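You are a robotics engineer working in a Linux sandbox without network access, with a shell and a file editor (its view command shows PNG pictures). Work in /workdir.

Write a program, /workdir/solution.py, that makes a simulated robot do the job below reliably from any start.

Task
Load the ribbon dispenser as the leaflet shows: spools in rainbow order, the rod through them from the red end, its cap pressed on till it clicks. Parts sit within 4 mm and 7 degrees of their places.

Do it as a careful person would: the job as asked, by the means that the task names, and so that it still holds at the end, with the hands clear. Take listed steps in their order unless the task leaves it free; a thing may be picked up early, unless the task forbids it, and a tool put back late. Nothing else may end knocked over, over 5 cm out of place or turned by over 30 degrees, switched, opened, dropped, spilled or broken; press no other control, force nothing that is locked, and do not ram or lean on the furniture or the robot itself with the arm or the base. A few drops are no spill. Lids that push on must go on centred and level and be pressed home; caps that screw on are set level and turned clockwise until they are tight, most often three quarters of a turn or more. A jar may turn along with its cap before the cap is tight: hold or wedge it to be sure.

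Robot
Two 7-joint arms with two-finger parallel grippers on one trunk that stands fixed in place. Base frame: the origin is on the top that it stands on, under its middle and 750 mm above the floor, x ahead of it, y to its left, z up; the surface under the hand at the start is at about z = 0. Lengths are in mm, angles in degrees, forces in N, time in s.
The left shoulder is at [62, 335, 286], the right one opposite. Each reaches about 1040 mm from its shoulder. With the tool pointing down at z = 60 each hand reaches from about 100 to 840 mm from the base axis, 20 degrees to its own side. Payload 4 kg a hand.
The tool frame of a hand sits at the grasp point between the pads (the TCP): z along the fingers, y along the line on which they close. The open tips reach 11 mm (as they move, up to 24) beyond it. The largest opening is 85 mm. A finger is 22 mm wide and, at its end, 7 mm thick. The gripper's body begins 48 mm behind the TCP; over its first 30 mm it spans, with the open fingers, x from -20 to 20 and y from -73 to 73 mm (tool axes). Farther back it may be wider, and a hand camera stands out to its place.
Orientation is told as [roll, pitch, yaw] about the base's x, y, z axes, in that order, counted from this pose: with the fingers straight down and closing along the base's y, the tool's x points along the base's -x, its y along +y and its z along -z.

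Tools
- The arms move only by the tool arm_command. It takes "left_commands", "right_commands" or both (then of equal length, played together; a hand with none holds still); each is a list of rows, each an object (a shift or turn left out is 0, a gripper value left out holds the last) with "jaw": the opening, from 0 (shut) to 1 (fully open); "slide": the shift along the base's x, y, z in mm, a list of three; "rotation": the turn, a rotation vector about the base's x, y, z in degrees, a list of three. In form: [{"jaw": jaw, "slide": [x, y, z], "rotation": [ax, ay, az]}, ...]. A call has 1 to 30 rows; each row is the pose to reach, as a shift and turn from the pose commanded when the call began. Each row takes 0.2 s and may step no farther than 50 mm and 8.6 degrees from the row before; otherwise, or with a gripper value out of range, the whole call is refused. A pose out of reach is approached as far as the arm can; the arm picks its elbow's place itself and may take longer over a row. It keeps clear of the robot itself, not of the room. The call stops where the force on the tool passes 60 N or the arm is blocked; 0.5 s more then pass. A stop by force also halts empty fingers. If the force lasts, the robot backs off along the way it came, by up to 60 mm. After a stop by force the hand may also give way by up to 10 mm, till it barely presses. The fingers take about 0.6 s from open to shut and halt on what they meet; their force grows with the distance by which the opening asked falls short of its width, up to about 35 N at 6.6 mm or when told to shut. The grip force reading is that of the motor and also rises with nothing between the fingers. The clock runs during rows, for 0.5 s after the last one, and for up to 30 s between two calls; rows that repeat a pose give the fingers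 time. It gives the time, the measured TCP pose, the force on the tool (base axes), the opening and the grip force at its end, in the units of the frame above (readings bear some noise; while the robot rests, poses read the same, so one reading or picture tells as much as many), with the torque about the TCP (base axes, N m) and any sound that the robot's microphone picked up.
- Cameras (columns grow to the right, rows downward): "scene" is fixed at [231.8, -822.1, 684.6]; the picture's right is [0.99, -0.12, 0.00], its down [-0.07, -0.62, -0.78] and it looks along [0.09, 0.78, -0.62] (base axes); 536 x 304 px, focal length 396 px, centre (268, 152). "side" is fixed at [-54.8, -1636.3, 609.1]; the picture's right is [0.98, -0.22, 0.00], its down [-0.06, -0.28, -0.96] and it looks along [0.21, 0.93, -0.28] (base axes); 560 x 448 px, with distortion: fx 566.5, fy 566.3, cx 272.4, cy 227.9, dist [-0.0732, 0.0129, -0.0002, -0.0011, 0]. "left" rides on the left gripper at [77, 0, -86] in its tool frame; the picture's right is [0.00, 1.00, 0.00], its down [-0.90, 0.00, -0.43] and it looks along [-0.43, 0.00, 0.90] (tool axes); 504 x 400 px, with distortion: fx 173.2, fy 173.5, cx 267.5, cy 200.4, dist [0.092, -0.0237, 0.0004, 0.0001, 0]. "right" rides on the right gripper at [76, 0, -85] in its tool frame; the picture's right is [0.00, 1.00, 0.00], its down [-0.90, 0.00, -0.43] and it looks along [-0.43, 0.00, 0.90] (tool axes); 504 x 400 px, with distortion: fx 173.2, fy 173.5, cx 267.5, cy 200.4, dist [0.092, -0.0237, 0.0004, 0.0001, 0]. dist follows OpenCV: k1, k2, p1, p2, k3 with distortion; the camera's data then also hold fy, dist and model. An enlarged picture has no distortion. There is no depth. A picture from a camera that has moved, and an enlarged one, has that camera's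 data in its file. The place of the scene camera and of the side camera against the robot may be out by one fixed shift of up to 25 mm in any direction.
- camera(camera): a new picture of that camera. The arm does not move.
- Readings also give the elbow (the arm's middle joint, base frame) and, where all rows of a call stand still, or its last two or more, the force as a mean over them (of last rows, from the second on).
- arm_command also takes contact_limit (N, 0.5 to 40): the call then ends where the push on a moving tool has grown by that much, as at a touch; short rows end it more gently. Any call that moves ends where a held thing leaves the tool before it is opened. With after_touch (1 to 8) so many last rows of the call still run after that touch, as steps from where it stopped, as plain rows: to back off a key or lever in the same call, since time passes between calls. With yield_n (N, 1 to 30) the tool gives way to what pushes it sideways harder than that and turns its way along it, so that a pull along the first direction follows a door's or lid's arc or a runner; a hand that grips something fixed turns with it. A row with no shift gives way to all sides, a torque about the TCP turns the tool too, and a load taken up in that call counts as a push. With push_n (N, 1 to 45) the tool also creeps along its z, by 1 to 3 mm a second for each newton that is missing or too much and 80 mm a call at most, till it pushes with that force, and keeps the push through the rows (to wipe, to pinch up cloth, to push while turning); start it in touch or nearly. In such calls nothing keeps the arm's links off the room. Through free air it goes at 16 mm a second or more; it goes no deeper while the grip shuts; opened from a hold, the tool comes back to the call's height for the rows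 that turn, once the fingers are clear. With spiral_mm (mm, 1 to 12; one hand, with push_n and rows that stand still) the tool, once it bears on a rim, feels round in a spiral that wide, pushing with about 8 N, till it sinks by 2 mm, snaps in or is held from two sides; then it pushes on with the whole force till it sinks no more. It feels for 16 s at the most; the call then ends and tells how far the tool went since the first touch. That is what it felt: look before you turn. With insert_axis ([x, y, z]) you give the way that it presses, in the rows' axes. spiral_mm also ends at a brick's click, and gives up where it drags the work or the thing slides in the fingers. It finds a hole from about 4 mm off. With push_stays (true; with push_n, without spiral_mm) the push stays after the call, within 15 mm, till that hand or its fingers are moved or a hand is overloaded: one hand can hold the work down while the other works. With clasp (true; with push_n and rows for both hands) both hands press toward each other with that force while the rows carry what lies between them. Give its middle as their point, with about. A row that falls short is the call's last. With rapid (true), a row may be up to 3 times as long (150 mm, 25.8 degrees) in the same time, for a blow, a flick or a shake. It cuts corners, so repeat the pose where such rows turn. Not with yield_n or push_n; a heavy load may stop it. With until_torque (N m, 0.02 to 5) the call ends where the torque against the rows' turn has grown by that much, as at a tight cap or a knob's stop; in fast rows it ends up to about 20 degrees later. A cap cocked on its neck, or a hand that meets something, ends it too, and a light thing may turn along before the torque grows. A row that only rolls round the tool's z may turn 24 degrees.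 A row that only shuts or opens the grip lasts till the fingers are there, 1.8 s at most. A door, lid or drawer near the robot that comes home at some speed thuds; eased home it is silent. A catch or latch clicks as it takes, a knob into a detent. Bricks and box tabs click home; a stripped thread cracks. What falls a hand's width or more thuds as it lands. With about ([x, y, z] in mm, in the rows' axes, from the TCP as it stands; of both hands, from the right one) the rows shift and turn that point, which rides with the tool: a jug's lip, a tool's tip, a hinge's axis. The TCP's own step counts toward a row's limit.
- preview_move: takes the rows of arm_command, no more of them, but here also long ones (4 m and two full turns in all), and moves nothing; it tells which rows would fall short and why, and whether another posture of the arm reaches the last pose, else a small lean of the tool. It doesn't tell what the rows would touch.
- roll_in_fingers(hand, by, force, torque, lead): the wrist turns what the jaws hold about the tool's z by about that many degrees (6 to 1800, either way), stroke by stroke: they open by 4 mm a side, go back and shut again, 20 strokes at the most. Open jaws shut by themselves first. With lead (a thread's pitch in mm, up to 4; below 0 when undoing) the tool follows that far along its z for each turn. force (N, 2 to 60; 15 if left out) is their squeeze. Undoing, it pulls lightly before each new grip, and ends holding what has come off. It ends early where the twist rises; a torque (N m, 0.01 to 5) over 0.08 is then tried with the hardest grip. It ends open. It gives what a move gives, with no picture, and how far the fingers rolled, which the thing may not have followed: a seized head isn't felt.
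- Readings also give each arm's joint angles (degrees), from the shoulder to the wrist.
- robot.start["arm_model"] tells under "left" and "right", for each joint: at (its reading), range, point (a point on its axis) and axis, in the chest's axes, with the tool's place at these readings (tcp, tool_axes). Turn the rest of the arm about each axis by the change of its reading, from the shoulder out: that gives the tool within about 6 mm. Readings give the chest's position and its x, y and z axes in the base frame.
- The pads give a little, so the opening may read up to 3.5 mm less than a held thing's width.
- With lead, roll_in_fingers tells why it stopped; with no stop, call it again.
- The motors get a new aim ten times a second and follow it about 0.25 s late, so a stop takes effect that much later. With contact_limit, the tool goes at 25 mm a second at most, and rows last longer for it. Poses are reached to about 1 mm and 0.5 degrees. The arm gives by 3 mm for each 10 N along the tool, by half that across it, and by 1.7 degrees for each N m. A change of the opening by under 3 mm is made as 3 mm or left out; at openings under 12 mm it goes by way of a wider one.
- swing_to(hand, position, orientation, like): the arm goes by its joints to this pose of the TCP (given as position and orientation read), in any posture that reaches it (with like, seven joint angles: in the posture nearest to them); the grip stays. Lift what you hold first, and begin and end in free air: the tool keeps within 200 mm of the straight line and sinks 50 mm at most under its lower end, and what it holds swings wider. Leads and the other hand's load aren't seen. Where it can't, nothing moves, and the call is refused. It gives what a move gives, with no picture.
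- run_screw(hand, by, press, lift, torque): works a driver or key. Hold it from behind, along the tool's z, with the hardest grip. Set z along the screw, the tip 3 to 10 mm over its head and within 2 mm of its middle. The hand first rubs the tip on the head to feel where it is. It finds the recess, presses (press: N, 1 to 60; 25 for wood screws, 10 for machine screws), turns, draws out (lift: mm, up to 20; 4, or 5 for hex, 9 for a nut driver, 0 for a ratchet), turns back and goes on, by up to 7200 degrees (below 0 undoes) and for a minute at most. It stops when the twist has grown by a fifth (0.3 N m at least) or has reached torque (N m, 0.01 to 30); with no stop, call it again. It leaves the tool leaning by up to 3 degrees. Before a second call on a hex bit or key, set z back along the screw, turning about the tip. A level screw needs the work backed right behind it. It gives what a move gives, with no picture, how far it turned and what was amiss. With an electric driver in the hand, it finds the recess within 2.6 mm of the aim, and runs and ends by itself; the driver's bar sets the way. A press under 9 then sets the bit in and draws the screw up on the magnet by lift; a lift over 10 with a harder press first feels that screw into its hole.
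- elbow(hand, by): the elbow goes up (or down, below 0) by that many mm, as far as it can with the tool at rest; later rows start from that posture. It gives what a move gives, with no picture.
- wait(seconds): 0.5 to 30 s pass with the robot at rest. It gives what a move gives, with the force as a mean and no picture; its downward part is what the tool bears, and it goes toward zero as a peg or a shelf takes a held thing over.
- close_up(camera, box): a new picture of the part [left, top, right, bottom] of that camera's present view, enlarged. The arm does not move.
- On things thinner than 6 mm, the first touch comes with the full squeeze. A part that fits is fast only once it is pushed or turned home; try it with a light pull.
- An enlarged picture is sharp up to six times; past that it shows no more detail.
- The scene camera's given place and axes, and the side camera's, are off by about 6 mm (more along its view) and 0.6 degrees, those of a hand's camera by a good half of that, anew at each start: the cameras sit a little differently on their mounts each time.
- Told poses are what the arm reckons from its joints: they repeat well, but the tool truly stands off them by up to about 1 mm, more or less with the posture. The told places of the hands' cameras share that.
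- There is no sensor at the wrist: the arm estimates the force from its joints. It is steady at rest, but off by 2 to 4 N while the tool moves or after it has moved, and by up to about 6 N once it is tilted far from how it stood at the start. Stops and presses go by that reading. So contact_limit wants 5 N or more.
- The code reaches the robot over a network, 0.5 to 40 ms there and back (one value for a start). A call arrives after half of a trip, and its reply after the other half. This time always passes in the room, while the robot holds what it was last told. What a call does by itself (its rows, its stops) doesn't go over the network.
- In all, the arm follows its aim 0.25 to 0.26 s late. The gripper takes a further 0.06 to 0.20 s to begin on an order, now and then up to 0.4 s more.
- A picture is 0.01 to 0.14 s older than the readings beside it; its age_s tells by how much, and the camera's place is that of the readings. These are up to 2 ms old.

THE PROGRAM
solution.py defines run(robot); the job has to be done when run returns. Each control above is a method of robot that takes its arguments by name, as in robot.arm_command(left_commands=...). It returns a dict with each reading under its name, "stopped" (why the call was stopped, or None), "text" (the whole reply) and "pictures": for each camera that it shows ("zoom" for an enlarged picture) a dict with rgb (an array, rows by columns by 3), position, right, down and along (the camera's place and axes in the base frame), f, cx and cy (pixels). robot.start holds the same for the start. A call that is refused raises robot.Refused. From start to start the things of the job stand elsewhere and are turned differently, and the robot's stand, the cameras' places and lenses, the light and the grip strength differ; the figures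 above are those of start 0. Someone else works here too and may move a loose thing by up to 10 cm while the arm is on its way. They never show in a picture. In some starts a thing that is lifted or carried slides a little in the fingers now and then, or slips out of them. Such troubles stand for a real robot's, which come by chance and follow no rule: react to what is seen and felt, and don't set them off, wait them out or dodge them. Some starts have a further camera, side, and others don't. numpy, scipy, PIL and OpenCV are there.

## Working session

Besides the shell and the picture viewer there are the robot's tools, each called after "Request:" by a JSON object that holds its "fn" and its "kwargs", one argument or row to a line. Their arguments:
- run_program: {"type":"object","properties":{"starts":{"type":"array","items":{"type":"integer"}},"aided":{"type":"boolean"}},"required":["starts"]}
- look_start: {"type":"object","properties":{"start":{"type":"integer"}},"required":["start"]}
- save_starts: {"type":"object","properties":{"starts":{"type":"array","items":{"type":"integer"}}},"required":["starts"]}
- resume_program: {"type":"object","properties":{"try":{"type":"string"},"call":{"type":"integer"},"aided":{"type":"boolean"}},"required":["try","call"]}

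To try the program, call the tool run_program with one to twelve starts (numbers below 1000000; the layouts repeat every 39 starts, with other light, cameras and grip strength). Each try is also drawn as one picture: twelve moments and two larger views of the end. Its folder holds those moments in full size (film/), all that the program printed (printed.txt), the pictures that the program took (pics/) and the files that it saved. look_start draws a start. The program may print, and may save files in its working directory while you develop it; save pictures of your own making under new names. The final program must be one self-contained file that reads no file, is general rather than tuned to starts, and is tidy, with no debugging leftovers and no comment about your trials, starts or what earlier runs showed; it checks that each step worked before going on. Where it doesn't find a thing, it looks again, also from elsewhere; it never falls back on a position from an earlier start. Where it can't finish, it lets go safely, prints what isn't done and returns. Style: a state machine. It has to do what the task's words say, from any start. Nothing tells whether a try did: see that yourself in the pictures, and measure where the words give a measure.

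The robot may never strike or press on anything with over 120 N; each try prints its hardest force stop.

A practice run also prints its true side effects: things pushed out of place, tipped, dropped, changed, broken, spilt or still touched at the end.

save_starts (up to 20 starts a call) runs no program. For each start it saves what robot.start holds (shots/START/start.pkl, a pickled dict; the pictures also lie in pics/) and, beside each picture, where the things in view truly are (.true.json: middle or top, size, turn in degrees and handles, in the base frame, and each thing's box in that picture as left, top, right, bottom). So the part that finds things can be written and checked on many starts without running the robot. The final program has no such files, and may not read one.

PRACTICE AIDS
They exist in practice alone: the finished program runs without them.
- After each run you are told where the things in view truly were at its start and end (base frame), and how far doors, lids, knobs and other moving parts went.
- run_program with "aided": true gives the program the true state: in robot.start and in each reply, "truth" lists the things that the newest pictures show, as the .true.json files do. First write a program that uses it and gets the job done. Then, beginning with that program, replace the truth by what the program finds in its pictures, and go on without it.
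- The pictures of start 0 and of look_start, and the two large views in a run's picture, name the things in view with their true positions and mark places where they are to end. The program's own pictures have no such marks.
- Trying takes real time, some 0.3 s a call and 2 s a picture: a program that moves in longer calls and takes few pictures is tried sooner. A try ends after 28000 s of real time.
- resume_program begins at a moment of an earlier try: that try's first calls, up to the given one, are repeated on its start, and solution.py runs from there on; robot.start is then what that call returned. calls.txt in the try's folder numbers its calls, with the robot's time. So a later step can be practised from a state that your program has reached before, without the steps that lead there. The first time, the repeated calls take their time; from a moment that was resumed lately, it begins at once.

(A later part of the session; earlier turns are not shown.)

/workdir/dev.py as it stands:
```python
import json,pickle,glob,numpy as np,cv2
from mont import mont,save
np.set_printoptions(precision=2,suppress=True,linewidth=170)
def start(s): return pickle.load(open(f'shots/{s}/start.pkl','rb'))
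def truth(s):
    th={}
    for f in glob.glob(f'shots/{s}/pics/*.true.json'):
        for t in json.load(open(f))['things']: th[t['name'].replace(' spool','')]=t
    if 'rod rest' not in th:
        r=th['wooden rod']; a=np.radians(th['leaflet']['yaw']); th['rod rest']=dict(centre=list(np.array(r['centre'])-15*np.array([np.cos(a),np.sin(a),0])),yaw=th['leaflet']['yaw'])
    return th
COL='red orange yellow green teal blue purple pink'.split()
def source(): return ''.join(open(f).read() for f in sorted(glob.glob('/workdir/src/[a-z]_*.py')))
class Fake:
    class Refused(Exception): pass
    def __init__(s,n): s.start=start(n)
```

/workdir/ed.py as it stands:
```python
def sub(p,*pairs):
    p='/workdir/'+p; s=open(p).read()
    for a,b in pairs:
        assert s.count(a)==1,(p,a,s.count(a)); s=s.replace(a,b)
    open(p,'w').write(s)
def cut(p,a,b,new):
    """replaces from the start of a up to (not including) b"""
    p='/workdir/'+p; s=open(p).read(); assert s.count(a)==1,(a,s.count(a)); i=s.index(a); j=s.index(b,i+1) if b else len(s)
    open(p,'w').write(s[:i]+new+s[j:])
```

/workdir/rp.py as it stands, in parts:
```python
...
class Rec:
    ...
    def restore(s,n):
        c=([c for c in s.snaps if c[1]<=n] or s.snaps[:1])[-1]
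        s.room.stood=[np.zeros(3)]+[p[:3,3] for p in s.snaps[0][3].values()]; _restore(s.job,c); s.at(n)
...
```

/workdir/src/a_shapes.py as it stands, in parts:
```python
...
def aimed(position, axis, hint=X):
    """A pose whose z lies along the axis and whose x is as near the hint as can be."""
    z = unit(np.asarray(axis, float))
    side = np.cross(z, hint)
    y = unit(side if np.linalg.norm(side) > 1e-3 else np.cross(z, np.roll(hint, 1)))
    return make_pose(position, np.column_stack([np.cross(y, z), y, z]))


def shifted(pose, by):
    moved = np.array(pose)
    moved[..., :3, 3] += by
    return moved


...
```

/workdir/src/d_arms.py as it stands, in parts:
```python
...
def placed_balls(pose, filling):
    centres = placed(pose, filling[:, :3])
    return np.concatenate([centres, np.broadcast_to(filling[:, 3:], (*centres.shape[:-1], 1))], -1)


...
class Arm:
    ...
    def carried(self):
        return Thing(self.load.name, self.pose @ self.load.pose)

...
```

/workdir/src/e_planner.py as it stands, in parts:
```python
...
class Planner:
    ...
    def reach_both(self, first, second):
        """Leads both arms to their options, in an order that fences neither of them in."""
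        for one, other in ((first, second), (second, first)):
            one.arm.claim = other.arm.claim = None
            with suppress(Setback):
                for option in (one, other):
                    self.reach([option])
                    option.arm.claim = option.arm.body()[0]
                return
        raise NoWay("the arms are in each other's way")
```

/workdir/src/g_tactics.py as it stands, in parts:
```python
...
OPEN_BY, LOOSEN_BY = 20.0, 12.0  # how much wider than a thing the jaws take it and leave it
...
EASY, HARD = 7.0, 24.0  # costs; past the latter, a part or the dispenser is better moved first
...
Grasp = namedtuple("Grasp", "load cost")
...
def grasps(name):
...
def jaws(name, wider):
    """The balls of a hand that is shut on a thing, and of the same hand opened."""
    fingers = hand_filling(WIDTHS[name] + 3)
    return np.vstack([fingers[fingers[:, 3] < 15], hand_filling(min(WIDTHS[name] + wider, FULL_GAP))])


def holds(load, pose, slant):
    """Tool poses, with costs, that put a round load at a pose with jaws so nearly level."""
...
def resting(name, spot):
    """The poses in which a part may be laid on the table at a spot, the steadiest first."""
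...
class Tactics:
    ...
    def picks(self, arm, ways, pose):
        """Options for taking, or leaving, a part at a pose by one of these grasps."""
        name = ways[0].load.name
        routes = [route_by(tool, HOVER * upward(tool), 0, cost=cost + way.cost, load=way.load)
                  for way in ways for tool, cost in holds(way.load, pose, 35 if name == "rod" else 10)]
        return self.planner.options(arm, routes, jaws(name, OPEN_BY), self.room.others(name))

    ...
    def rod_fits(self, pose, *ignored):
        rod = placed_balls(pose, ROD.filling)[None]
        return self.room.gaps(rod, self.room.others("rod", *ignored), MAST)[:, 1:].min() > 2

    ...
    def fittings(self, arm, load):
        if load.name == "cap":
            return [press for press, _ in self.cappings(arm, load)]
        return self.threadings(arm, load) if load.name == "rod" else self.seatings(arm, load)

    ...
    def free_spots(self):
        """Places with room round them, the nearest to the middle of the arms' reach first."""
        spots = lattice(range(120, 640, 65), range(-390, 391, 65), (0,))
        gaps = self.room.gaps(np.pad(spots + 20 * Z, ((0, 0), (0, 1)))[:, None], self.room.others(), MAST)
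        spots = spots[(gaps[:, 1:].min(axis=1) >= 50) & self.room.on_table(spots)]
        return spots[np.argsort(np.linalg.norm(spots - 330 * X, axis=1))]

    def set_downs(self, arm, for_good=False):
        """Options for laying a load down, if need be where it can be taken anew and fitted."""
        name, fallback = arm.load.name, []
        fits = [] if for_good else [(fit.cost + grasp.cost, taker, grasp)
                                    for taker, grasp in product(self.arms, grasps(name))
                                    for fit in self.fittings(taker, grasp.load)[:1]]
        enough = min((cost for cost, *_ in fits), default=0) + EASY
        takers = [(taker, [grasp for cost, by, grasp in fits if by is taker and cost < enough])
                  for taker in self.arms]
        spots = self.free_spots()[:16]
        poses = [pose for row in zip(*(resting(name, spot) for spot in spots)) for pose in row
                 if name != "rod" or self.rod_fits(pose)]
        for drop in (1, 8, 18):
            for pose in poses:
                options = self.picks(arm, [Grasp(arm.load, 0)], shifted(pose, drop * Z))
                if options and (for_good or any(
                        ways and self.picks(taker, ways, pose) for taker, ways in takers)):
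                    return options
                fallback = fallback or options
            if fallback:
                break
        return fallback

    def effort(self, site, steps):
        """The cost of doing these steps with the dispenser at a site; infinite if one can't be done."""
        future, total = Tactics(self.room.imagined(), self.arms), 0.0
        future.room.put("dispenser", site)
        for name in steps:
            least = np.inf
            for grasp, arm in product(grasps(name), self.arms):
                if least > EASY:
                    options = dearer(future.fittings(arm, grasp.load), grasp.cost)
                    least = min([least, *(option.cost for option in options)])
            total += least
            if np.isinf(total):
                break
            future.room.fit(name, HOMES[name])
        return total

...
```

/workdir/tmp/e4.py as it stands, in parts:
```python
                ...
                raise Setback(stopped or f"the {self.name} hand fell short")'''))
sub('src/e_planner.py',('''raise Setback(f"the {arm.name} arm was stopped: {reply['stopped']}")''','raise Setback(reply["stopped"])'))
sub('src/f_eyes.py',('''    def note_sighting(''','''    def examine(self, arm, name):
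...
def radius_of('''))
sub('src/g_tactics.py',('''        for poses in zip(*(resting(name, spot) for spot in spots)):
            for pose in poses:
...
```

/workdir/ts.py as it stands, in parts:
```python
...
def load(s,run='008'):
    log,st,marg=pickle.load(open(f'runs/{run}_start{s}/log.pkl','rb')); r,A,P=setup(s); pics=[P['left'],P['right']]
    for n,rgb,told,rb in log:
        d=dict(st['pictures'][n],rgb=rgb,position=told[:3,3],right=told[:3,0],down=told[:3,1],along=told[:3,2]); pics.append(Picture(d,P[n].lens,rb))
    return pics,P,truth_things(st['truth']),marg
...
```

```bash
cd /workdir && cat > tmp/g1.py <<'E'
from rp import *
R=Rec('016_start2'); R.restore(22)
T=R.job.tactics; arm=R.job.holder
print(arm.name,arm.load.pose, arm.carried.axis)
for i,g in enumerate(grasps('cap')):
    print(i,g.cost,[ (a.name,[round(o.cost,1) for o in T.fittings(a,g.load)[:1]]) for a in R.arms])
spots=T.free_spots()[:4]; print(spots)
for spot in spots[:2]:
  for pose in resting('cap',spot):
    row=[]
    for drop in (1,4,8):
        o=T.picks(arm,[Grasp(arm.load,0)],shifted(pose,drop*Z)); row.append(round(o[0].cost,1) if o else None)
    pk=[[ (i,round(o.cost,1)) for i,g in enumerate(grasps('cap')) for o in T.picks(a,[g],pose)[:1]] for a in R.arms]
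    print(pose[:3,2].round(1),row,pk)
for i,g in enumerate(grasps('cap')):
    pose=aimed(12*Z,X)
    for tool,c in holds(g.load,pose,10):
        h=placed_balls(tool,jaws('cap',OPEN_BY)); print(i,(h[:,2]-h[:,3]).min().round(1),tool[:3,2].round(2),c)
E
./py tmp/g1.py
```

```text
right [[ 0.  -0.7  0.7  1.8]
 [ 1.   0.  -0.   0. ]
 [ 0.   0.7  0.7 22.8]
 [ 0.   0.   0.   1. ]] [ 0.  0. -1.]
0 0 [('left', []), ('right', [np.float64(6.6)])]
1 1 [('left', []), ('right', [np.float64(6.9)])]
2 1 [('left', []), ('right', [])]
3 4 [('left', []), ('right', [np.float64(6.8)])]
4 11 [('left', []), ('right', [np.float64(6.5)])]
5 12 [('left', []), ('right', [np.float64(7.4)])]
6 11 [('left', []), ('right', [])]
7 12 [('left', []), ('right', [])]
[[315.  65.   0.]
 [380.  65.   0.]
 [250.  65.   0.]
 [315. 130.   0.]]
[0. 0. 1.] [None, None, None] [[(0, np.float64(0.8)), (1, np.float64(1.7)), (2, np.float64(1.7)), (3, np.float64(5.8)), (4, np.float64(11.9))], [(0, np.float64(0.8)), (1, np.float64(2.8)), (2, np.float64(1.5)), (3, np.float64(5.4)), (4, np.float64(11.8))]]
[-0. -0. -1.] [np.float64(1.0), np.float64(1.0), np.float64(1.0)] [[(6, np.float64(11.9)), (7, np.float64(13.7))], [(6, np.float64(11.8)), (7, np.float64(13.0))]]
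[1. 0. 0.] [np.float64(2.7), np.float64(2.6), np.float64(2.5)] [[(5, np.float64(12.5))], [(5, np.float64(12.5)), (6, np.float64(13.7)), (7, np.float64(14.7))]]
[0.7 0.7 0. ] [None, None, None] [[(4, np.float64(12.6)), (5, np.float64(13.4))], [(5, np.float64(12.4))]]
[0. 1. 0.] [np.float64(2.9), np.float64(2.7), np.float64(2.3)] [[(5, np.float64(13.9)), (7, np.float64(14.0))], [(4, np.float64(13.0)), (5, np.float64(12.4)), (7, np.float64(15.0))]]
[-0.7  0.7  0. ] [np.float64(0.6), np.float64(0.5), np.float64(0.4)] [[(5, np.float64(15.1)), (6, np.float64(12.2)), (7, np.float64(14.7))], [(4, np.float64(14.2)), (5, np.float64(12.4)), (6, np.float64(12.0)), (7, np.float64(12.6))]]
[-1.  0.  0.] [None, None, None] [[(5, np.float64(13.8))], [(4, np.float64(13.7)), (5, np.float64(12.7))]]
[-0.7 -0.7  0. ] [None, None, None] [[(5, np.float64(13.5)), (6, np.float64(12.6)), (7, np.float64(12.9))], [(5, np.float64(14.0))]]
[-0. -1.  0.] [np.float64(2.3), np.float64(2.4), np.float64(2.4)] [[(5, np.float64(12.4))], [(5, np.float64(12.9)), (6, np.float64(13.0)), (7, np.float64(14.3))]]
[ 0.7 -0.7  0. ] [np.float64(3.4), np.float64(3.4), np.float64(3.4)] [[(4, np.float64(12.2)), (5, np.float64(12.5))], [(4, np.float64(12.0)), (5, np.float64(12.5)), (6, np.float64(14.2)), (7, np.float64(15.4))]]
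[0. 0. 1.] [None, None, None] [[(0, np.float64(2.1)), (1, np.float64(4.8)), (2, np.float64(1.9)), (3, np.float64(6.6)), (4, np.float64(13.3))], [(0, np.float64(0.4)), (1, np.float64(1.8)), (2, np.float64(1.3)), (3, np.float64(4.4)), (4, np.float64(11.4))]]
[-0. -0. -1.] [np.float64(0.4), np.float64(0.4), np.float64(0.4)] [[(6, np.float64(13.3)), (7, np.float64(14.7))], [(6, np.float64(11.4)), (7, np.float64(12.4))]]
[1. 0. 0.] [np.float64(0.9), np.float64(0.8), np.float64(0.8)] [[(6, np.float64(13.7)), (7, np.float64(14.7))], [(6, np.float64(11.9)), (7, np.float64(12.9))]]
[0.7 0.7 0. ] [np.float64(4.6), np.float64(4.4), np.float64(4.3)] [[(7, np.float64(14.1))], [(7, np.float64(16.6))]]
[0. 1. 0.] [np.float64(1.2), np.float64(1.1), np.float64(1.0)] [[(4, np.float64(13.6)), (5, np.float64(13.4)), (7, np.float64(15.6))], [(5, np.float64(12.5)), (7, np.float64(13.2))]]
[-0.7  0.7  0. ] [None, None, None] [[(5, np.float64(14.0))], [(4, np.float64(11.8)), (5, np.float64(12.4))]]
[-1.  0.  0.] [None, None, None] [[(4, np.float64(13.7)), (5, np.float64(13.3))], [(4, np.float64(11.9)), (5, np.float64(12.6))]]
[-0.7 -0.7  0. ] [None, None, None] [[(5, np.float64(12.6))], [(5, np.float64(13.1))]]
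[-0. -1.  0.] [None, None, None] [[(5, np.float64(12.4)), (6, np.float64(13.6)), (7, np.float64(14.6))], [(5, np.float64(12.7))]]
[ 0.7 -0.7  0. ] [np.float64(1.0), np.float64(0.9), np.float64(0.9)] [[(5, np.float64(13.2))], [(5, np.float64(13.2)), (6, np.float64(11.8)), (7, np.float64(13.0))]]
0 -4.2 [-0.7 -0.  -0.7] 0.0
1 -4.3 [-0.5 -0.  -0.9] 0.0
2 -28.8 [-0.9 -0.  -0.5] 0.0
3 -4.2 [-0.7  0.  -0.7] 0.0
4 2.8 [-0.7 -0.  -0.7] 0.0
5 2.3 [-0.3 -0.  -1. ] 0.0
6 2.8 [ 0.7  0.  -0.7] 0.0
7 2.8 [ 0.7 -0.  -0.7] 0.0
```

```bash
cd /workdir && cat > tmp/e5.py <<'E'
from ed import *
cut('src/g_tactics.py','    def set_downs(','    def effort(','''    def set_downs(self, arm, for_good=False):
        """Options for laying a load down, if need be where it can be taken anew and fitted."""
        name, best, least = arm.load.name, [], np.inf
        takers = [(taker, [Grasp(grasp.load, grasp.cost + fit.cost) for grasp in grasps(name)
                           for fit in self.fittings(taker, grasp.load)[:1]])
                  for taker in self.arms if not for_good]
        enough = EASY + min((way.cost for _, ways in takers for way in ways), default=np.inf)
        rows = zip(*(resting(name, spot) for spot in self.free_spots()[:16]))
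        poses = [pose for row in rows for pose in row if name != "rod" or self.rod_fits(pose)]
        for drop in (1, 8, 18):
            for rank, pose in enumerate(poses):
                options = self.picks(arm, [Grasp(arm.load, 0)], shifted(pose, drop * Z))
                onward = min((pick.cost for taker, ways in takers if options and ways
                              for pick in self.picks(taker, ways, pose)), default=10 * HARD)
                if options and onward < least:
                    best, least = options, onward
                if least < enough + rank / 5:
                    break
            if best:
                break
        return best

''')
sub('src/e_planner.py',('''            with suppress(Setback):
                for option in (one, other):''','''            with suppress(NoWay):
                for option in (one, other):'''))
E
./py tmp/e5.py; cat > tmp/g2.py <<'E'
from rp import *
R=Rec('016_start2'); R.restore(22)
T=R.job.tactics; arm=R.job.holder
t=time.time(); o=T.set_downs(arm); print(time.time()-t,o[0].cost,o[0].route.poses[1]@arm.load.pose)
t=time.time(); o=T.set_downs(arm,True); print(time.time()-t,o[0].cost,o[0].route.poses[1]@arm.load.pose)
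E
./py tmp/g2.py; cat simall.sh; ./build.sh devtools.py x_log.py
```

```text
1.2426533699035645 2.683895531833979 [[  0.  -0.   1. 315.]
 [ -1.  -0.   0.  65.]
 [  0.  -1.   0.  13.]
 [  0.   0.   0.   1.]]
0.044846296310424805 1.0028264730859906 [[ -0.7  -0.7  -0.  315. ]
 [ -0.7   0.7  -0.   65. ]
 [  0.    0.   -1.   13.5]
 [  0.    0.    0.    1. ]]
export OMP_NUM_THREADS=1 OPENBLAS_NUM_THREADS=1; cd /workdir
(./py sim.py $1 $(seq 0 2 38) > tmp/s0.txt 2>&1 &  ./py sim.py $1 $(seq 1 2 38) > tmp/s1.txt 2>&1; wait); sort -n tmp/s0.txt tmp/s1.txt > tmp/s.txt
grep -E "recover|untangle|set_down|relocate|Error|cpu=[0-9]{3}" tmp/s.txt | cut -c1-230; wc -l < tmp/s.txt
2499 solution.py
```

Request:
{"fn": "run_program", "kwargs": {
  "starts": [4,8,10,11,13,14,9,17,34,38,21,22],
  "aided": true
}}

```text
start 4: the program ran to its end; ended at 426 s after 244 calls; force stops 0; side effects: none; picture: runs/017_start4/film.png
truly, at the start (base frame, mm): ribbon dispenser middle [330.0, -141.0, 29.0], turned -79.0 degrees; red spool middle [141.0, -263.0, 11.0], turned 146.0 degrees; orange spool middle [174.0, 128.0, 11.0], turned -24.0 degrees; yellow spool middle [405.0, -421.0, 11.0], turned -84.0 degrees; green spool middle [135.0, -74.0, 11.0], turned 133.0 degrees; teal spool middle [199.0, 34.0, 11.0], turned -62.0 degrees; blue spool middle [325.0, -352.0, 11.0], turned 65.0 degrees; purple spool middle [263.0, 220.0, 11.0], turned 116.0 degrees; pink spool middle [537.0, -378.0, 11.0], turned -70.0 degrees; wooden rod middle [444.0, -119.0, 28.0], turned -169.0 degrees; end cap middle [329.0, -444.0, 13.0], turned -127.0 degrees; rod rest middle [440.0, -104.0, 15.0], turned -79.0 degrees; leaflet middle [638.0, -81.0, 133.0], turned -79.0 degrees
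truly, at the end (base frame, mm): ribbon dispenser middle [331.0, -140.0, 29.0], turned -79.0 degrees; red spool middle [313.0, -45.0, 39.0], turned -169.0 degrees; orange spool middle [318.0, -73.0, 39.0], turned 11.0 degrees; yellow spool middle [324.0, -100.0, 39.0], turned 11.0 degrees; green spool middle [329.0, -126.0, 39.0], turned -169.0 degrees; teal spool middle [334.0, -153.0, 39.0], turned 11.0 degrees; blue spool middle [339.0, -180.0, 39.0], turned -169.0 degrees; purple spool middle [345.0, -207.0, 39.0], turned -169.0 degrees; pink spool middle [350.0, -234.0, 39.0], turned 11.0 degrees; wooden rod middle [331.0, -134.0, 39.0], turned -169.0 degrees; end cap middle [357.0, -271.0, 39.0], turned 11.0 degrees; rod rest middle [440.0, -104.0, 15.0], turned -79.0 degrees; leaflet middle [638.0, -81.0, 133.0], turned -79.0 degrees; flameless candle middle [501.0, -780.0, 32.0], turned -79.0 degrees
Done: the spools are in rainbow order, the rod is through them and its cap is on.
t=426 calls=242 wall=407

start 8: the program ran to its end; ended at 454 s after 265 calls; force stops 0; side effects: none; picture: runs/017_start8/film.png
truly, at the start (base frame, mm): ribbon dispenser middle [326.0, -54.0, 29.0], turned -77.0 degrees; red spool middle [230.0, -165.0, 11.0], turned -113.0 degrees; orange spool middle [452.0, 310.0, 11.0], turned -33.0 degrees; yellow spool middle [438.0, -311.0, 11.0], turned 54.0 degrees; green spool middle [117.0, -8.0, 11.0], turned 26.0 degrees; teal spool middle [364.0, 172.0, 11.0], turned 31.0 degrees; blue spool middle [309.0, -246.0, 11.0], turned 145.0 degrees; purple spool middle [70.0, 177.0, 11.0], turned -3.0 degrees; pink spool middle [188.0, -425.0, 11.0], turned 155.0 degrees; wooden rod middle [438.0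, -28.0, 28.0], turned -167.0 degrees; end cap middle [301.0, -330.0, 13.0], turned -170.0 degrees; leaflet middle [631.0, 17.0, 133.0], turned -77.0 degrees; rod rest middle [434.0, -13.0, 15.0], turned -77.0 degrees; flameless candle middle [501.0, -709.0, 32.0], turned -79.0 degrees; candle cup middle [403.0, -729.0, 9.0], turned -79.0 degrees; corner post middle [456.0, -820.0, 80.0], turned 11.0 degrees
truly, at the end (base frame, mm): ribbon dispenser middle [323.0, -55.0, 29.0], turned -76.0 degrees; red spool middle [301.0, 38.0, 39.0], turned 14.0 degrees; orange spool middle [307.0, 11.0, 39.0], turned -166.0 degrees; yellow spool middle [314.0, -16.0, 39.0], turned 14.0 degrees; green spool middle [320.0, -43.0, 39.0], turned -166.0 degrees; teal spool middle [327.0, -69.0, 39.0], turned 14.0 degrees; blue spool middle [333.0, -96.0, 40.0], turned -166.0 degrees; purple spool middle [340.0, -123.0, 39.0], turned -166.0 degrees; pink spool middle [346.0, -150.0, 39.0], turned -166.0 degrees; wooden rod middle [321.0, -50.0, 39.0], turned -166.0 degrees; end cap middle [354.0, -186.0, 39.0], turned -166.0 degrees; rod rest middle [434.0, -13.0, 15.0], turned -77.0 degrees; leaflet middle [631.0, 17.0, 133.0], turned -77.0 degrees
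seat (purple): stopped (right hand): the held thing left the tool; the commanded pose is now the measured one
seat (pink): stopped (right hand): the held thing left the tool; the commanded pose is now the measured one
Done: the spools are in rainbow order, the rod is through them and its cap is on.
t=454 calls=264 wall=440

start 10: the program ran to its end; ended at 534 s after 312 calls; force stops 0; side effects: none; picture: runs/017_start10/film.png
truly, at the start (base frame, mm): ribbon dispenser middle [306.0, -165.0, 29.0], turned -67.0 degrees; red spool middle [370.0, -476.0, 11.0], turned 138.0 degrees; orange spool middle [370.0, 157.0, 11.0], turned -79.0 degrees; yellow spool middle [399.0, -330.0, 11.0], turned 142.0 degrees; green spool middle [163.0, 52.0, 11.0], turned 10.0 degrees; teal spool middle [331.0, 249.0, 11.0], turned 67.0 degrees; blue spool middle [192.0, -401.0, 11.0], turned -149.0 degrees; purple spool middle [168.0, 167.0, 11.0], turned 170.0 degrees; pink spool middle [519.0, -280.0, 11.0], turned -110.0 degrees; wooden rod middle [413.0, -120.0, 28.0], turned -157.0 degrees; end cap middle [475.0, -446.0, 13.0], turned -170.0 degrees; flameless candle middle [501.0, -709.0, 32.0], turned -79.0 degrees; leaflet middle [595.0, -43.0, 133.0], turned -67.0 degrees; rod rest middle [406.0, -107.0, 15.0], turned -67.0 degrees; candle cup middle [403.0, -729.0, 9.0], turned -79.0 degrees; corner post middle [456.0, -820.0, 80.0], turned 11.0 degrees
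truly, at the end (base frame, mm): ribbon dispenser middle [308.0, -163.0, 29.0], turned -69.0 degrees; red spool middle [273.0, -73.0, 39.0], turned -159.0 degrees; orange spool middle [283.0, -99.0, 39.0], turned -159.0 degrees; yellow spool middle [293.0, -125.0, 39.0], turned -159.0 degrees; green spool middle [303.0, -151.0, 39.0], turned -159.0 degrees; teal spool middle [312.0, -175.0, 39.0], turned -159.0 degrees; blue spool middle [323.0, -202.0, 39.0], turned 21.0 degrees; purple spool middle [333.0, -226.0, 39.0], turned 21.0 degrees; pink spool middle [343.0, -252.0, 39.0], turned -159.0 degrees; wooden rod middle [306.0, -158.0, 39.0], turned -158.0 degrees; end cap middle [357.0, -287.0, 39.0], turned 22.0 degrees; rod rest middle [406.0, -107.0, 15.0], turned -67.0 degrees; leaflet middle [595.0, -43.0, 133.0], turned -67.0 degrees; burner grate middle [170.0, 734.0, 185.0], turned -79.0 degrees; flameless candle middle [501.0, -709.0, 32.0], turned -79.0 degrees
seat (yellow): stopped (right hand): the held thing left the tool; the commanded pose is now the measured one
Done: the spools are in rainbow order, the rod is through them and its cap is on.
t=534 calls=308 wall=494

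start 11: the program ran to its end; ended at 448 s after 254 calls; force stops 0; side effects: none; picture: runs/017_start11/film.png
truly, at the start (base frame, mm): ribbon dispenser middle [228.0, -99.0, 29.0], turned 126.0 degrees; red spool middle [406.0, -212.0, 11.0], turned 127.0 degrees; orange spool middle [267.0, 194.0, 11.0], turned 149.0 degrees; yellow spool middle [321.0, -346.0, 11.0], turned 34.0 degrees; green spool middle [319.0, 278.0, 11.0], turned 90.0 degrees; teal spool middle [390.0, 163.0, 11.0], turned -36.0 degrees; blue spool middle [166.0, -255.0, 11.0], turned 14.0 degrees; purple spool middle [92.0, 85.0, 11.0], turned -147.0 degrees; pink spool middle [479.0, -401.0, 11.0], turned -48.0 degrees; wooden rod middle [444.0, -48.0, 28.0], turned -169.0 degrees; end cap middle [584.0, -298.0, 13.0], turned 16.0 degrees; rod rest middle [440.0, -33.0, 15.0], turned -79.0 degrees; leaflet middle [638.0, -10.0, 133.0], turned -79.0 degrees
truly, at the end (base frame, mm): ribbon dispenser middle [329.0, -101.0, 29.0], turned 97.0 degrees; red spool middle [340.0, -198.0, 39.0], turned -173.0 degrees; orange spool middle [336.0, -170.0, 39.0], turned -173.0 degrees; yellow spool middle [333.0, -142.0, 39.0], turned -173.0 degrees; green spool middle [330.0, -115.0, 40.0], turned 7.0 degrees; teal spool middle [327.0, -88.0, 39.0], turned 7.0 degrees; blue spool middle [324.0, -60.0, 39.0], turned 7.0 degrees; purple spool middle [321.0, -34.0, 39.0], turned -173.0 degrees; pink spool middle [318.0, -5.0, 39.0], turned 7.0 degrees; wooden rod middle [329.0, -107.0, 39.0], turned -173.0 degrees; end cap middle [313.0, 32.0, 39.0], turned -173.0 degrees; rod rest middle [441.0, -33.0, 15.0], turned -79.0 degrees; leaflet middle [638.0, -10.0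, 133.0], turned -79.0 degrees; flameless candle middle [501.0, -709.0, 32.0], turned -79.0 degrees; candle cup middle [403.0, -729.0, 9.0], turned -79.0 degrees; corner post middle [456.0, -820.0, 80.0], turned 11.0 degrees
Done: the spools are in rainbow order, the rod is through them and its cap is on.
t=448 calls=254 wall=441

start 13: the program ran to its end; ended at 400 s after 244 calls; force stops 0; side effects: none; picture: runs/017_start13/film.png
truly, at the start (base frame, mm): ribbon dispenser middle [330.0, -70.0, 29.0], turned -79.0 degrees; red spool middle [193.0, -214.0, 11.0], turned 96.0 degrees; orange spool middle [404.0, 192.0, 11.0], turned 98.0 degrees; yellow spool middle [392.0, -281.0, 11.0], turned 31.0 degrees; green spool middle [356.0, 278.0, 11.0], turned -143.0 degrees; teal spool middle [206.0, 119.0, 11.0], turned -17.0 degrees; blue spool middle [171.0, -115.0, 11.0], turned 143.0 degrees; purple spool middle [292.0, 216.0, 11.0], turned -70.0 degrees; pink spool middle [232.0, -345.0, 11.0], turned 131.0 degrees; wooden rod middle [444.0, -48.0, 28.0], turned -169.0 degrees; end cap middle [506.0, -247.0, 13.0], turned -164.0 degrees; leaflet middle [638.0, -10.0, 133.0], turned -79.0 degrees; rod rest middle [440.0, -33.0, 15.0], turned -79.0 degrees
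truly, at the end (base frame, mm): ribbon dispenser middle [331.0, -69.0, 29.0], turned -79.0 degrees; red spool middle [313.0, 25.0, 39.0], turned -169.0 degrees; orange spool middle [318.0, -2.0, 40.0], turned -169.0 degrees; yellow spool middle [323.0, -29.0, 39.0], turned -169.0 degrees; green spool middle [328.0, -56.0, 39.0], turned 11.0 degrees; teal spool middle [333.0, -83.0, 39.0], turned 11.0 degrees; blue spool middle [339.0, -109.0, 40.0], turned -169.0 degrees; purple spool middle [344.0, -136.0, 39.0], turned -169.0 degrees; pink spool middle [349.0, -164.0, 39.0], turned 11.0 degrees; wooden rod middle [329.0, -64.0, 39.0], turned -169.0 degrees; end cap middle [356.0, -201.0, 39.0], turned 11.0 degrees; rod rest middle [441.0, -33.0, 15.0], turned -79.0 degrees; leaflet middle [638.0, -10.0, 133.0], turned -79.0 degrees
Done: the spools are in rainbow order, the rod is through them and its cap is on.
t=400 calls=241 wall=389

start 14: the program ran to its end; ended at 435 s after 258 calls; force stops 0; side effects: none; picture: runs/017_start14/film.png
truly, at the start (base frame, mm): ribbon dispenser middle [324.0, -143.0, 29.0], turned -80.0 degrees; red spool middle [527.0, -380.0, 11.0], turned -121.0 degrees; orange spool middle [186.0, 178.0, 11.0], turned 26.0 degrees; yellow spool middle [324.0, -434.0, 11.0], turned 100.0 degrees; green spool middle [363.0, 256.0, 11.0], turned 170.0 degrees; teal spool middle [399.0, 146.0, 11.0], turned -94.0 degrees; blue spool middle [179.0, -277.0, 11.0], turned -86.0 degrees; purple spool middle [335.0, 77.0, 11.0], turned 97.0 degrees; pink spool middle [264.0, -530.0, 11.0], turned 43.0 degrees; wooden rod middle [438.0, -122.0, 28.0], turned -170.0 degrees; end cap middle [452.0, -483.0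, 13.0], turned -173.0 degrees; rod rest middle [435.0, -107.0, 15.0], turned -80.0 degrees; leaflet middle [633.0, -86.0, 133.0], turned -80.0 degrees; flameless candle middle [500.0, -780.0, 32.0], turned -79.0 degrees; candle cup middle [402.0, -799.0, 9.0], turned -79.0 degrees; corner post middle [456.0, -891.0, 80.0], turned 11.0 degrees
truly, at the end (base frame, mm): ribbon dispenser middle [326.0, -139.0, 29.0], turned -81.0 degrees; red spool middle [311.0, -45.0, 39.0], turned -171.0 degrees; orange spool middle [316.0, -72.0, 39.0], turned -171.0 degrees; yellow spool middle [320.0, -99.0, 39.0], turned -171.0 degrees; green spool middle [324.0, -126.0, 39.0], turned 9.0 degrees; teal spool middle [329.0, -154.0, 39.0], turned -171.0 degrees; blue spool middle [333.0, -180.0, 40.0], turned 9.0 degrees; purple spool middle [338.0, -208.0, 40.0], turned 9.0 degrees; pink spool middle [342.0, -235.0, 39.0], turned -171.0 degrees; wooden rod middle [326.0, -134.0, 39.0], turned -171.0 degrees; end cap middle [348.0, -272.0, 39.0], turned 9.0 degrees; rod rest middle [435.0, -107.0, 15.0], turned -80.0 degrees; leaflet middle [633.0, -86.0, 133.0], turned -80.0 degrees; flameless candle middle [500.0, -780.0, 32.0], turned -79.0 degrees
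Done: the spools are in rainbow order, the rod is through them and its cap is on.
t=434 calls=251 wall=409

start 9: the program ran to its end; ended at 495 s after 291 calls; force stops 0; side effects: none; picture: runs/017_start9/film.png
truly, at the start (base frame, mm): ribbon dispenser middle [169.0, -33.0, 29.0], turned -131.0 degrees; red spool middle [280.0, -191.0, 11.0], turned 178.0 degrees; orange spool middle [259.0, 202.0, 11.0], turned 110.0 degrees; yellow spool middle [226.0, -275.0, 11.0], turned 152.0 degrees; green spool middle [443.0, 263.0, 11.0], turned 172.0 degrees; teal spool middle [324.0, 305.0, 11.0], turned -6.0 degrees; blue spool middle [532.0, -276.0, 11.0], turned 87.0 degrees; purple spool middle [308.0, 89.0, 11.0], turned 180.0 degrees; pink spool middle [445.0, -309.0, 11.0], turned -22.0 degrees; wooden rod middle [431.0, -70.0, 28.0], turned -164.0 degrees; end cap middle [392.0, -270.0, 13.0], turned -128.0 degrees; leaflet middle [621.0, -17.0, 133.0], turned -74.0 degrees; rod rest middle [426.0, -56.0, 15.0], turned -74.0 degrees; flameless candle middle [501.0, -709.0, 32.0], turned -79.0 degrees
truly, at the end (base frame, mm): ribbon dispenser middle [174.0, -26.0, 29.0], turned -130.0 degrees; red spool middle [237.0, 47.0, 39.0], turned 140.0 degrees; orange spool middle [219.0, 26.0, 39.0], turned 140.0 degrees; yellow spool middle [201.0, 6.0, 39.0], turned 140.0 degrees; green spool middle [184.0, -15.0, 40.0], turned -40.0 degrees; teal spool middle [166.0, -36.0, 40.0], turned -40.0 degrees; blue spool middle [147.0, -58.0, 39.0], turned -40.0 degrees; purple spool middle [129.0, -79.0, 39.0], turned 140.0 degrees; pink spool middle [112.0, -99.0, 39.0], turned -40.0 degrees; wooden rod middle [177.0, -22.0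, 39.0], turned -40.0 degrees; end cap middle [87.0, -128.0, 39.0], turned -40.0 degrees; rod rest middle [426.0, -56.0, 15.0], turned -74.0 degrees; flameless candle middle [501.0, -709.0, 32.0], turned -79.0 degrees; candle cup middle [403.0, -729.0, 9.0], turned -79.0 degrees; corner post middle [456.0, -820.0, 80.0], turned 11.0 degrees; corner post middle [397.0, -831.0, 80.0], turned -79.0 degrees
seat (teal): the spool does not go down into its slot
seat (blue): the spool does not go down into its slot
Done: the spools are in rainbow order, the rod is through them and its cap is on.
t=495 calls=289 wall=476

start 17: the program ran to its end; ended at 458 s after 259 calls; force stops 0; side effects: none; picture: runs/017_start17/film.png
truly, at the start (base frame, mm): ribbon dispenser middle [234.0, -85.0, 29.0], turned -81.0 degrees; red spool middle [507.0, -373.0, 11.0], turned -10.0 degrees; orange spool middle [282.0, 142.0, 11.0], turned 27.0 degrees; yellow spool middle [298.0, -335.0, 11.0], turned 152.0 degrees; green spool middle [63.0, -173.0, 11.0], turned 52.0 degrees; teal spool middle [126.0, 203.0, 11.0], turned -131.0 degrees; blue spool middle [175.0, -388.0, 11.0], turned 102.0 degrees; purple spool middle [83.0, 140.0, 11.0], turned -53.0 degrees; pink spool middle [248.0, -543.0, 11.0], turned 149.0 degrees; wooden rod middle [348.0, -67.0, 28.0], turned -171.0 degrees; end cap middle [415.0, -256.0, 13.0], turned -3.0 degrees; leaflet middle [544.0, -35.0, 133.0], turned -81.0 degrees; rod rest middle [345.0, -52.0, 15.0], turned -81.0 degrees; flameless candle middle [430.0, -780.0, 32.0], turned -79.0 degrees; candle cup middle [332.0, -799.0, 9.0], turned -79.0 degrees; corner post middle [385.0, -891.0, 80.0], turned 11.0 degrees
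truly, at the end (base frame, mm): ribbon dispenser middle [237.0, -83.0, 29.0], turned -82.0 degrees; red spool middle [224.0, 12.0, 39.0], turned 8.0 degrees; orange spool middle [227.0, -15.0, 39.0], turned 8.0 degrees; yellow spool middle [231.0, -42.0, 39.0], turned -172.0 degrees; green spool middle [235.0, -70.0, 39.0], turned -172.0 degrees; teal spool middle [239.0, -96.0, 39.0], turned 8.0 degrees; blue spool middle [242.0, -123.0, 39.0], turned -172.0 degrees; purple spool middle [246.0, -152.0, 39.0], turned 8.0 degrees; pink spool middle [250.0, -179.0, 39.0], turned 8.0 degrees; wooden rod middle [236.0, -78.0, 39.0], turned -172.0 degrees; end cap middle [255.0, -216.0, 39.0], turned -172.0 degrees; rod rest middle [345.0, -52.0, 15.0], turned -81.0 degrees; leaflet middle [544.0, -35.0, 133.0], turned -81.0 degrees; flameless candle middle [430.0, -780.0, 32.0], turned -79.0 degrees
Done: the spools are in rainbow order, the rod is through them and its cap is on.
t=458 calls=255 wall=438

start 34: the program did not end by itself; ended at 402 s after 246 calls; force stops 0; side effects: rb rod is still touched; picture: runs/017_start34/film.png
truly, at the start (base frame, mm): ribbon dispenser middle [187.0, -188.0, 29.0], turned -135.0 degrees; red spool middle [408.0, -327.0, 11.0], turned -5.0 degrees; orange spool middle [199.0, -22.0, 11.0], turned 79.0 degrees; yellow spool middle [507.0, -405.0, 11.0], turned 127.0 degrees; green spool middle [340.0, 175.0, 11.0], turned 64.0 degrees; teal spool middle [313.0, 311.0, 11.0], turned -38.0 degrees; blue spool middle [225.0, -285.0, 11.0], turned -107.0 degrees; purple spool middle [218.0, 182.0, 11.0], turned 56.0 degrees; pink spool middle [315.0, -223.0, 11.0], turned 139.0 degrees; wooden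 rod middle [432.0, -93.0, 28.0], turned -171.0 degrees; end cap middle [209.0, -391.0, 13.0], turned -28.0 degrees; rod rest middle [429.0, -78.0, 15.0], turned -81.0 degrees; leaflet middle [627.0, -60.0, 133.0], turned -81.0 degrees; flameless candle middle [501.0, -709.0, 32.0], turned -79.0 degrees
truly, at the end (base frame, mm): ribbon dispenser middle [276.0, -125.0, 29.0], turned -90.0 degrees; red spool middle [275.0, -28.0, 39.0], turned 0.0 degrees; orange spool middle [275.0, -56.0, 39.0], turned 0.0 degrees; yellow spool middle [276.0, -84.0, 39.0], turned 0.0 degrees; green spool middle [276.0, -110.0, 39.0], turned 0.0 degrees; teal spool middle [276.0, -138.0, 40.0], turned -180.0 degrees; blue spool middle [276.0, -166.0, 39.0], turned -180.0 degrees; purple spool middle [277.0, -193.0, 39.0], turned 0.0 degrees; pink spool middle [276.0, -221.0, 53.0], turned 165.0 degrees; wooden rod middle [274.0, 155.0, 84.0], turned -179.0 degrees; end cap middle [209.0, -391.0, 13.0], turned -28.0 degrees; flameless candle middle [501.0, -709.0, 32.0], turned -79.0 degrees; rod rest middle [429.0, -78.0, 15.0], turned -81.0 degrees; candle cup middle [403.0, -729.0, 9.0], turned -79.0 degrees; corner post middle [456.0, -820.0, 80.0], turned 11.0 degrees; corner post middle [397.0, -831.0, 80.0], turned -79.0 degrees
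seat (blue): the spool does not go down into its slot
seat (pink): the spool does not go down into its slot

start 38: the program ran to its end; ended at 515 s after 283 calls; force stops 0; side effects: none; picture: runs/017_start38/film.png
truly, at the start (base frame, mm): ribbon dispenser middle [454.0, 310.0, 29.0], turned 36.0 degrees; red spool middle [393.0, 125.0, 11.0], turned 23.0 degrees; orange spool middle [877.0, 185.0, 11.0], turned -15.0 degrees; yellow spool middle [237.0, 239.0, 11.0], turned -22.0 degrees; green spool middle [728.0, 229.0, 11.0], turned 66.0 degrees; teal spool middle [654.0, 102.0, 11.0], turned 52.0 degrees; blue spool middle [322.0, 26.0, 11.0], turned -132.0 degrees; purple spool middle [774.0, -6.0, 11.0], turned -154.0 degrees; pink spool middle [183.0, 148.0, 11.0], turned -93.0 degrees; wooden rod middle [522.0, -15.0, 28.0], turned 105.0 degrees; end cap middle [223.0, -79.0, 13.0], turned -164.0 degrees; rod rest middle [537.0, -10.0, 15.0], turned -165.0 degrees; leaflet middle [574.0, -206.0, 133.0], turned -165.0 degrees
truly, at the end (base frame, mm): ribbon dispenser middle [501.0, 250.0, 29.0], turned 66.0 degrees; red spool middle [463.0, 162.0, 39.0], turned -24.0 degrees; orange spool middle [474.0, 187.0, 40.0], turned -24.0 degrees; yellow spool middle [485.0, 212.0, 40.0], turned -24.0 degrees; green spool middle [496.0, 237.0, 39.0], turned 156.0 degrees; teal spool middle [507.0, 263.0, 40.0], turned 156.0 degrees; blue spool middle [518.0, 287.0, 39.0], turned 156.0 degrees; purple spool middle [528.0, 312.0, 39.0], turned -24.0 degrees; pink spool middle [540.0, 338.0, 39.0], turned -24.0 degrees; wooden rod middle [499.0, 245.0, 39.0], turned -24.0 degrees; end cap middle [554.0, 373.0, 39.0],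 turned -24.0 degrees; leaflet middle [574.0, -206.0, 133.0], turned -165.0 degrees; rod rest middle [537.0, -11.0, 15.0], turned -165.0 degrees
aim (rod): the rod has shifted in the fingers
Done: the spools are in rainbow order, the rod is through them and its cap is on.
t=515 calls=281 wall=496

start 21: the program ran to its end; ended at 449 s after 256 calls; force stops 0; side effects: none; picture: runs/017_start21/film.png
truly, at the start (base frame, mm): ribbon dispenser middle [462.0, 163.0, 29.0], turned 48.0 degrees; red spool middle [268.0, 88.0, 11.0], turned -49.0 degrees; orange spool middle [754.0, 82.0, 11.0], turned -100.0 degrees; yellow spool middle [385.0, 254.0, 11.0], turned -62.0 degrees; green spool middle [718.0, 204.0, 11.0], turned -151.0 degrees; teal spool middle [842.0, 287.0, 11.0], turned 90.0 degrees; blue spool middle [119.0, 189.0, 11.0], turned 6.0 degrees; purple spool middle [861.0, 43.0, 11.0], turned 165.0 degrees; pink spool middle [109.0, 10.0, 11.0], turned 137.0 degrees; wooden rod middle [552.0, -6.0, 28.0], turned 99.0 degrees; end cap middle [230.0, -68.0, 13.0], turned 92.0 degrees; leaflet middle [583.0, -201.0, 133.0], turned -171.0 degrees; rod rest middle [567.0, -3.0, 15.0], turned -171.0 degrees
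truly, at the end (base frame, mm): ribbon dispenser middle [469.0, 157.0, 29.0], turned 53.0 degrees; red spool middle [412.0, 81.0, 39.0], turned -37.0 degrees; orange spool middle [428.0, 103.0, 39.0], turned -37.0 degrees; yellow spool middle [445.0, 125.0, 39.0], turned 143.0 degrees; green spool middle [462.0, 147.0, 39.0], turned 143.0 degrees; teal spool middle [478.0, 168.0, 40.0], turned 143.0 degrees; blue spool middle [494.0, 191.0, 39.0], turned -37.0 degrees; purple spool middle [511.0, 212.0, 40.0], turned 143.0 degrees; pink spool middle [527.0, 234.0, 39.0], turned 143.0 degrees; wooden rod middle [467.0, 153.0, 39.0], turned 143.0 degrees; end cap middle [551.0, 264.0, 39.0], turned -37.0 degrees; rod rest middle [567.0, -3.0, 15.0], turned -171.0 degrees; leaflet middle [583.0, -201.0, 133.0], turned -171.0 degrees
Done: the spools are in rainbow order, the rod is through them and its cap is on.
t=449 calls=256 wall=442

start 22: the program ran to its end; ended at 423 s after 251 calls; force stops 0; side effects: none; picture: runs/017_start22/film.png
truly, at the start (base frame, mm): ribbon dispenser middle [288.0, -154.0, 29.0], turned -76.0 degrees; red spool middle [335.0, -508.0, 11.0], turned -164.0 degrees; orange spool middle [342.0, 105.0, 11.0], turned 103.0 degrees; yellow spool middle [456.0, -334.0, 11.0], turned 149.0 degrees; green spool middle [283.0, 164.0, 11.0], turned -153.0 degrees; teal spool middle [474.0, 202.0, 11.0], turned -41.0 degrees; blue spool middle [177.0, -295.0, 11.0], turned 30.0 degrees; purple spool middle [194.0, 135.0, 11.0], turned 172.0 degrees; pink spool middle [478.0, -549.0, 11.0], turned 64.0 degrees; wooden rod middle [400.0, -126.0, 28.0], turned -166.0 degrees; end cap middle [383.0, -428.0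, 13.0], turned -140.0 degrees; leaflet middle [592.0, -78.0, 133.0], turned -76.0 degrees; rod rest middle [396.0, -112.0, 15.0], turned -76.0 degrees; flameless candle middle [500.0, -780.0, 32.0], turned -79.0 degrees; candle cup middle [402.0, -799.0, 9.0], turned -79.0 degrees; corner post middle [456.0, -891.0, 80.0], turned 11.0 degrees
truly, at the end (base frame, mm): ribbon dispenser middle [288.0, -154.0, 29.0], turned -75.0 degrees; red spool middle [264.0, -61.0, 39.0], turned -165.0 degrees; orange spool middle [271.0, -88.0, 39.0], turned 15.0 degrees; yellow spool middle [278.0, -115.0, 40.0], turned -165.0 degrees; green spool middle [285.0, -141.0, 39.0], turned -165.0 degrees; teal spool middle [292.0, -167.0, 39.0], turned 15.0 degrees; blue spool middle [299.0, -194.0, 40.0], turned -165.0 degrees; purple spool middle [305.0, -220.0, 40.0], turned 15.0 degrees; pink spool middle [313.0, -248.0, 39.0], turned -165.0 degrees; wooden rod middle [286.0, -149.0, 39.0], turned -165.0 degrees; end cap middle [321.0, -284.0, 39.0], turned 15.0 degrees; rod rest middle [396.0, -112.0, 15.0], turned -76.0 degrees; leaflet middle [592.0, -78.0, 133.0], turned -76.0 degrees; flameless candle middle [500.0, -780.0, 32.0], turned -79.0 degrees
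Done: the spools are in rainbow order, the rod is through them and its cap is on.
t=423 calls=247 wall=405
```

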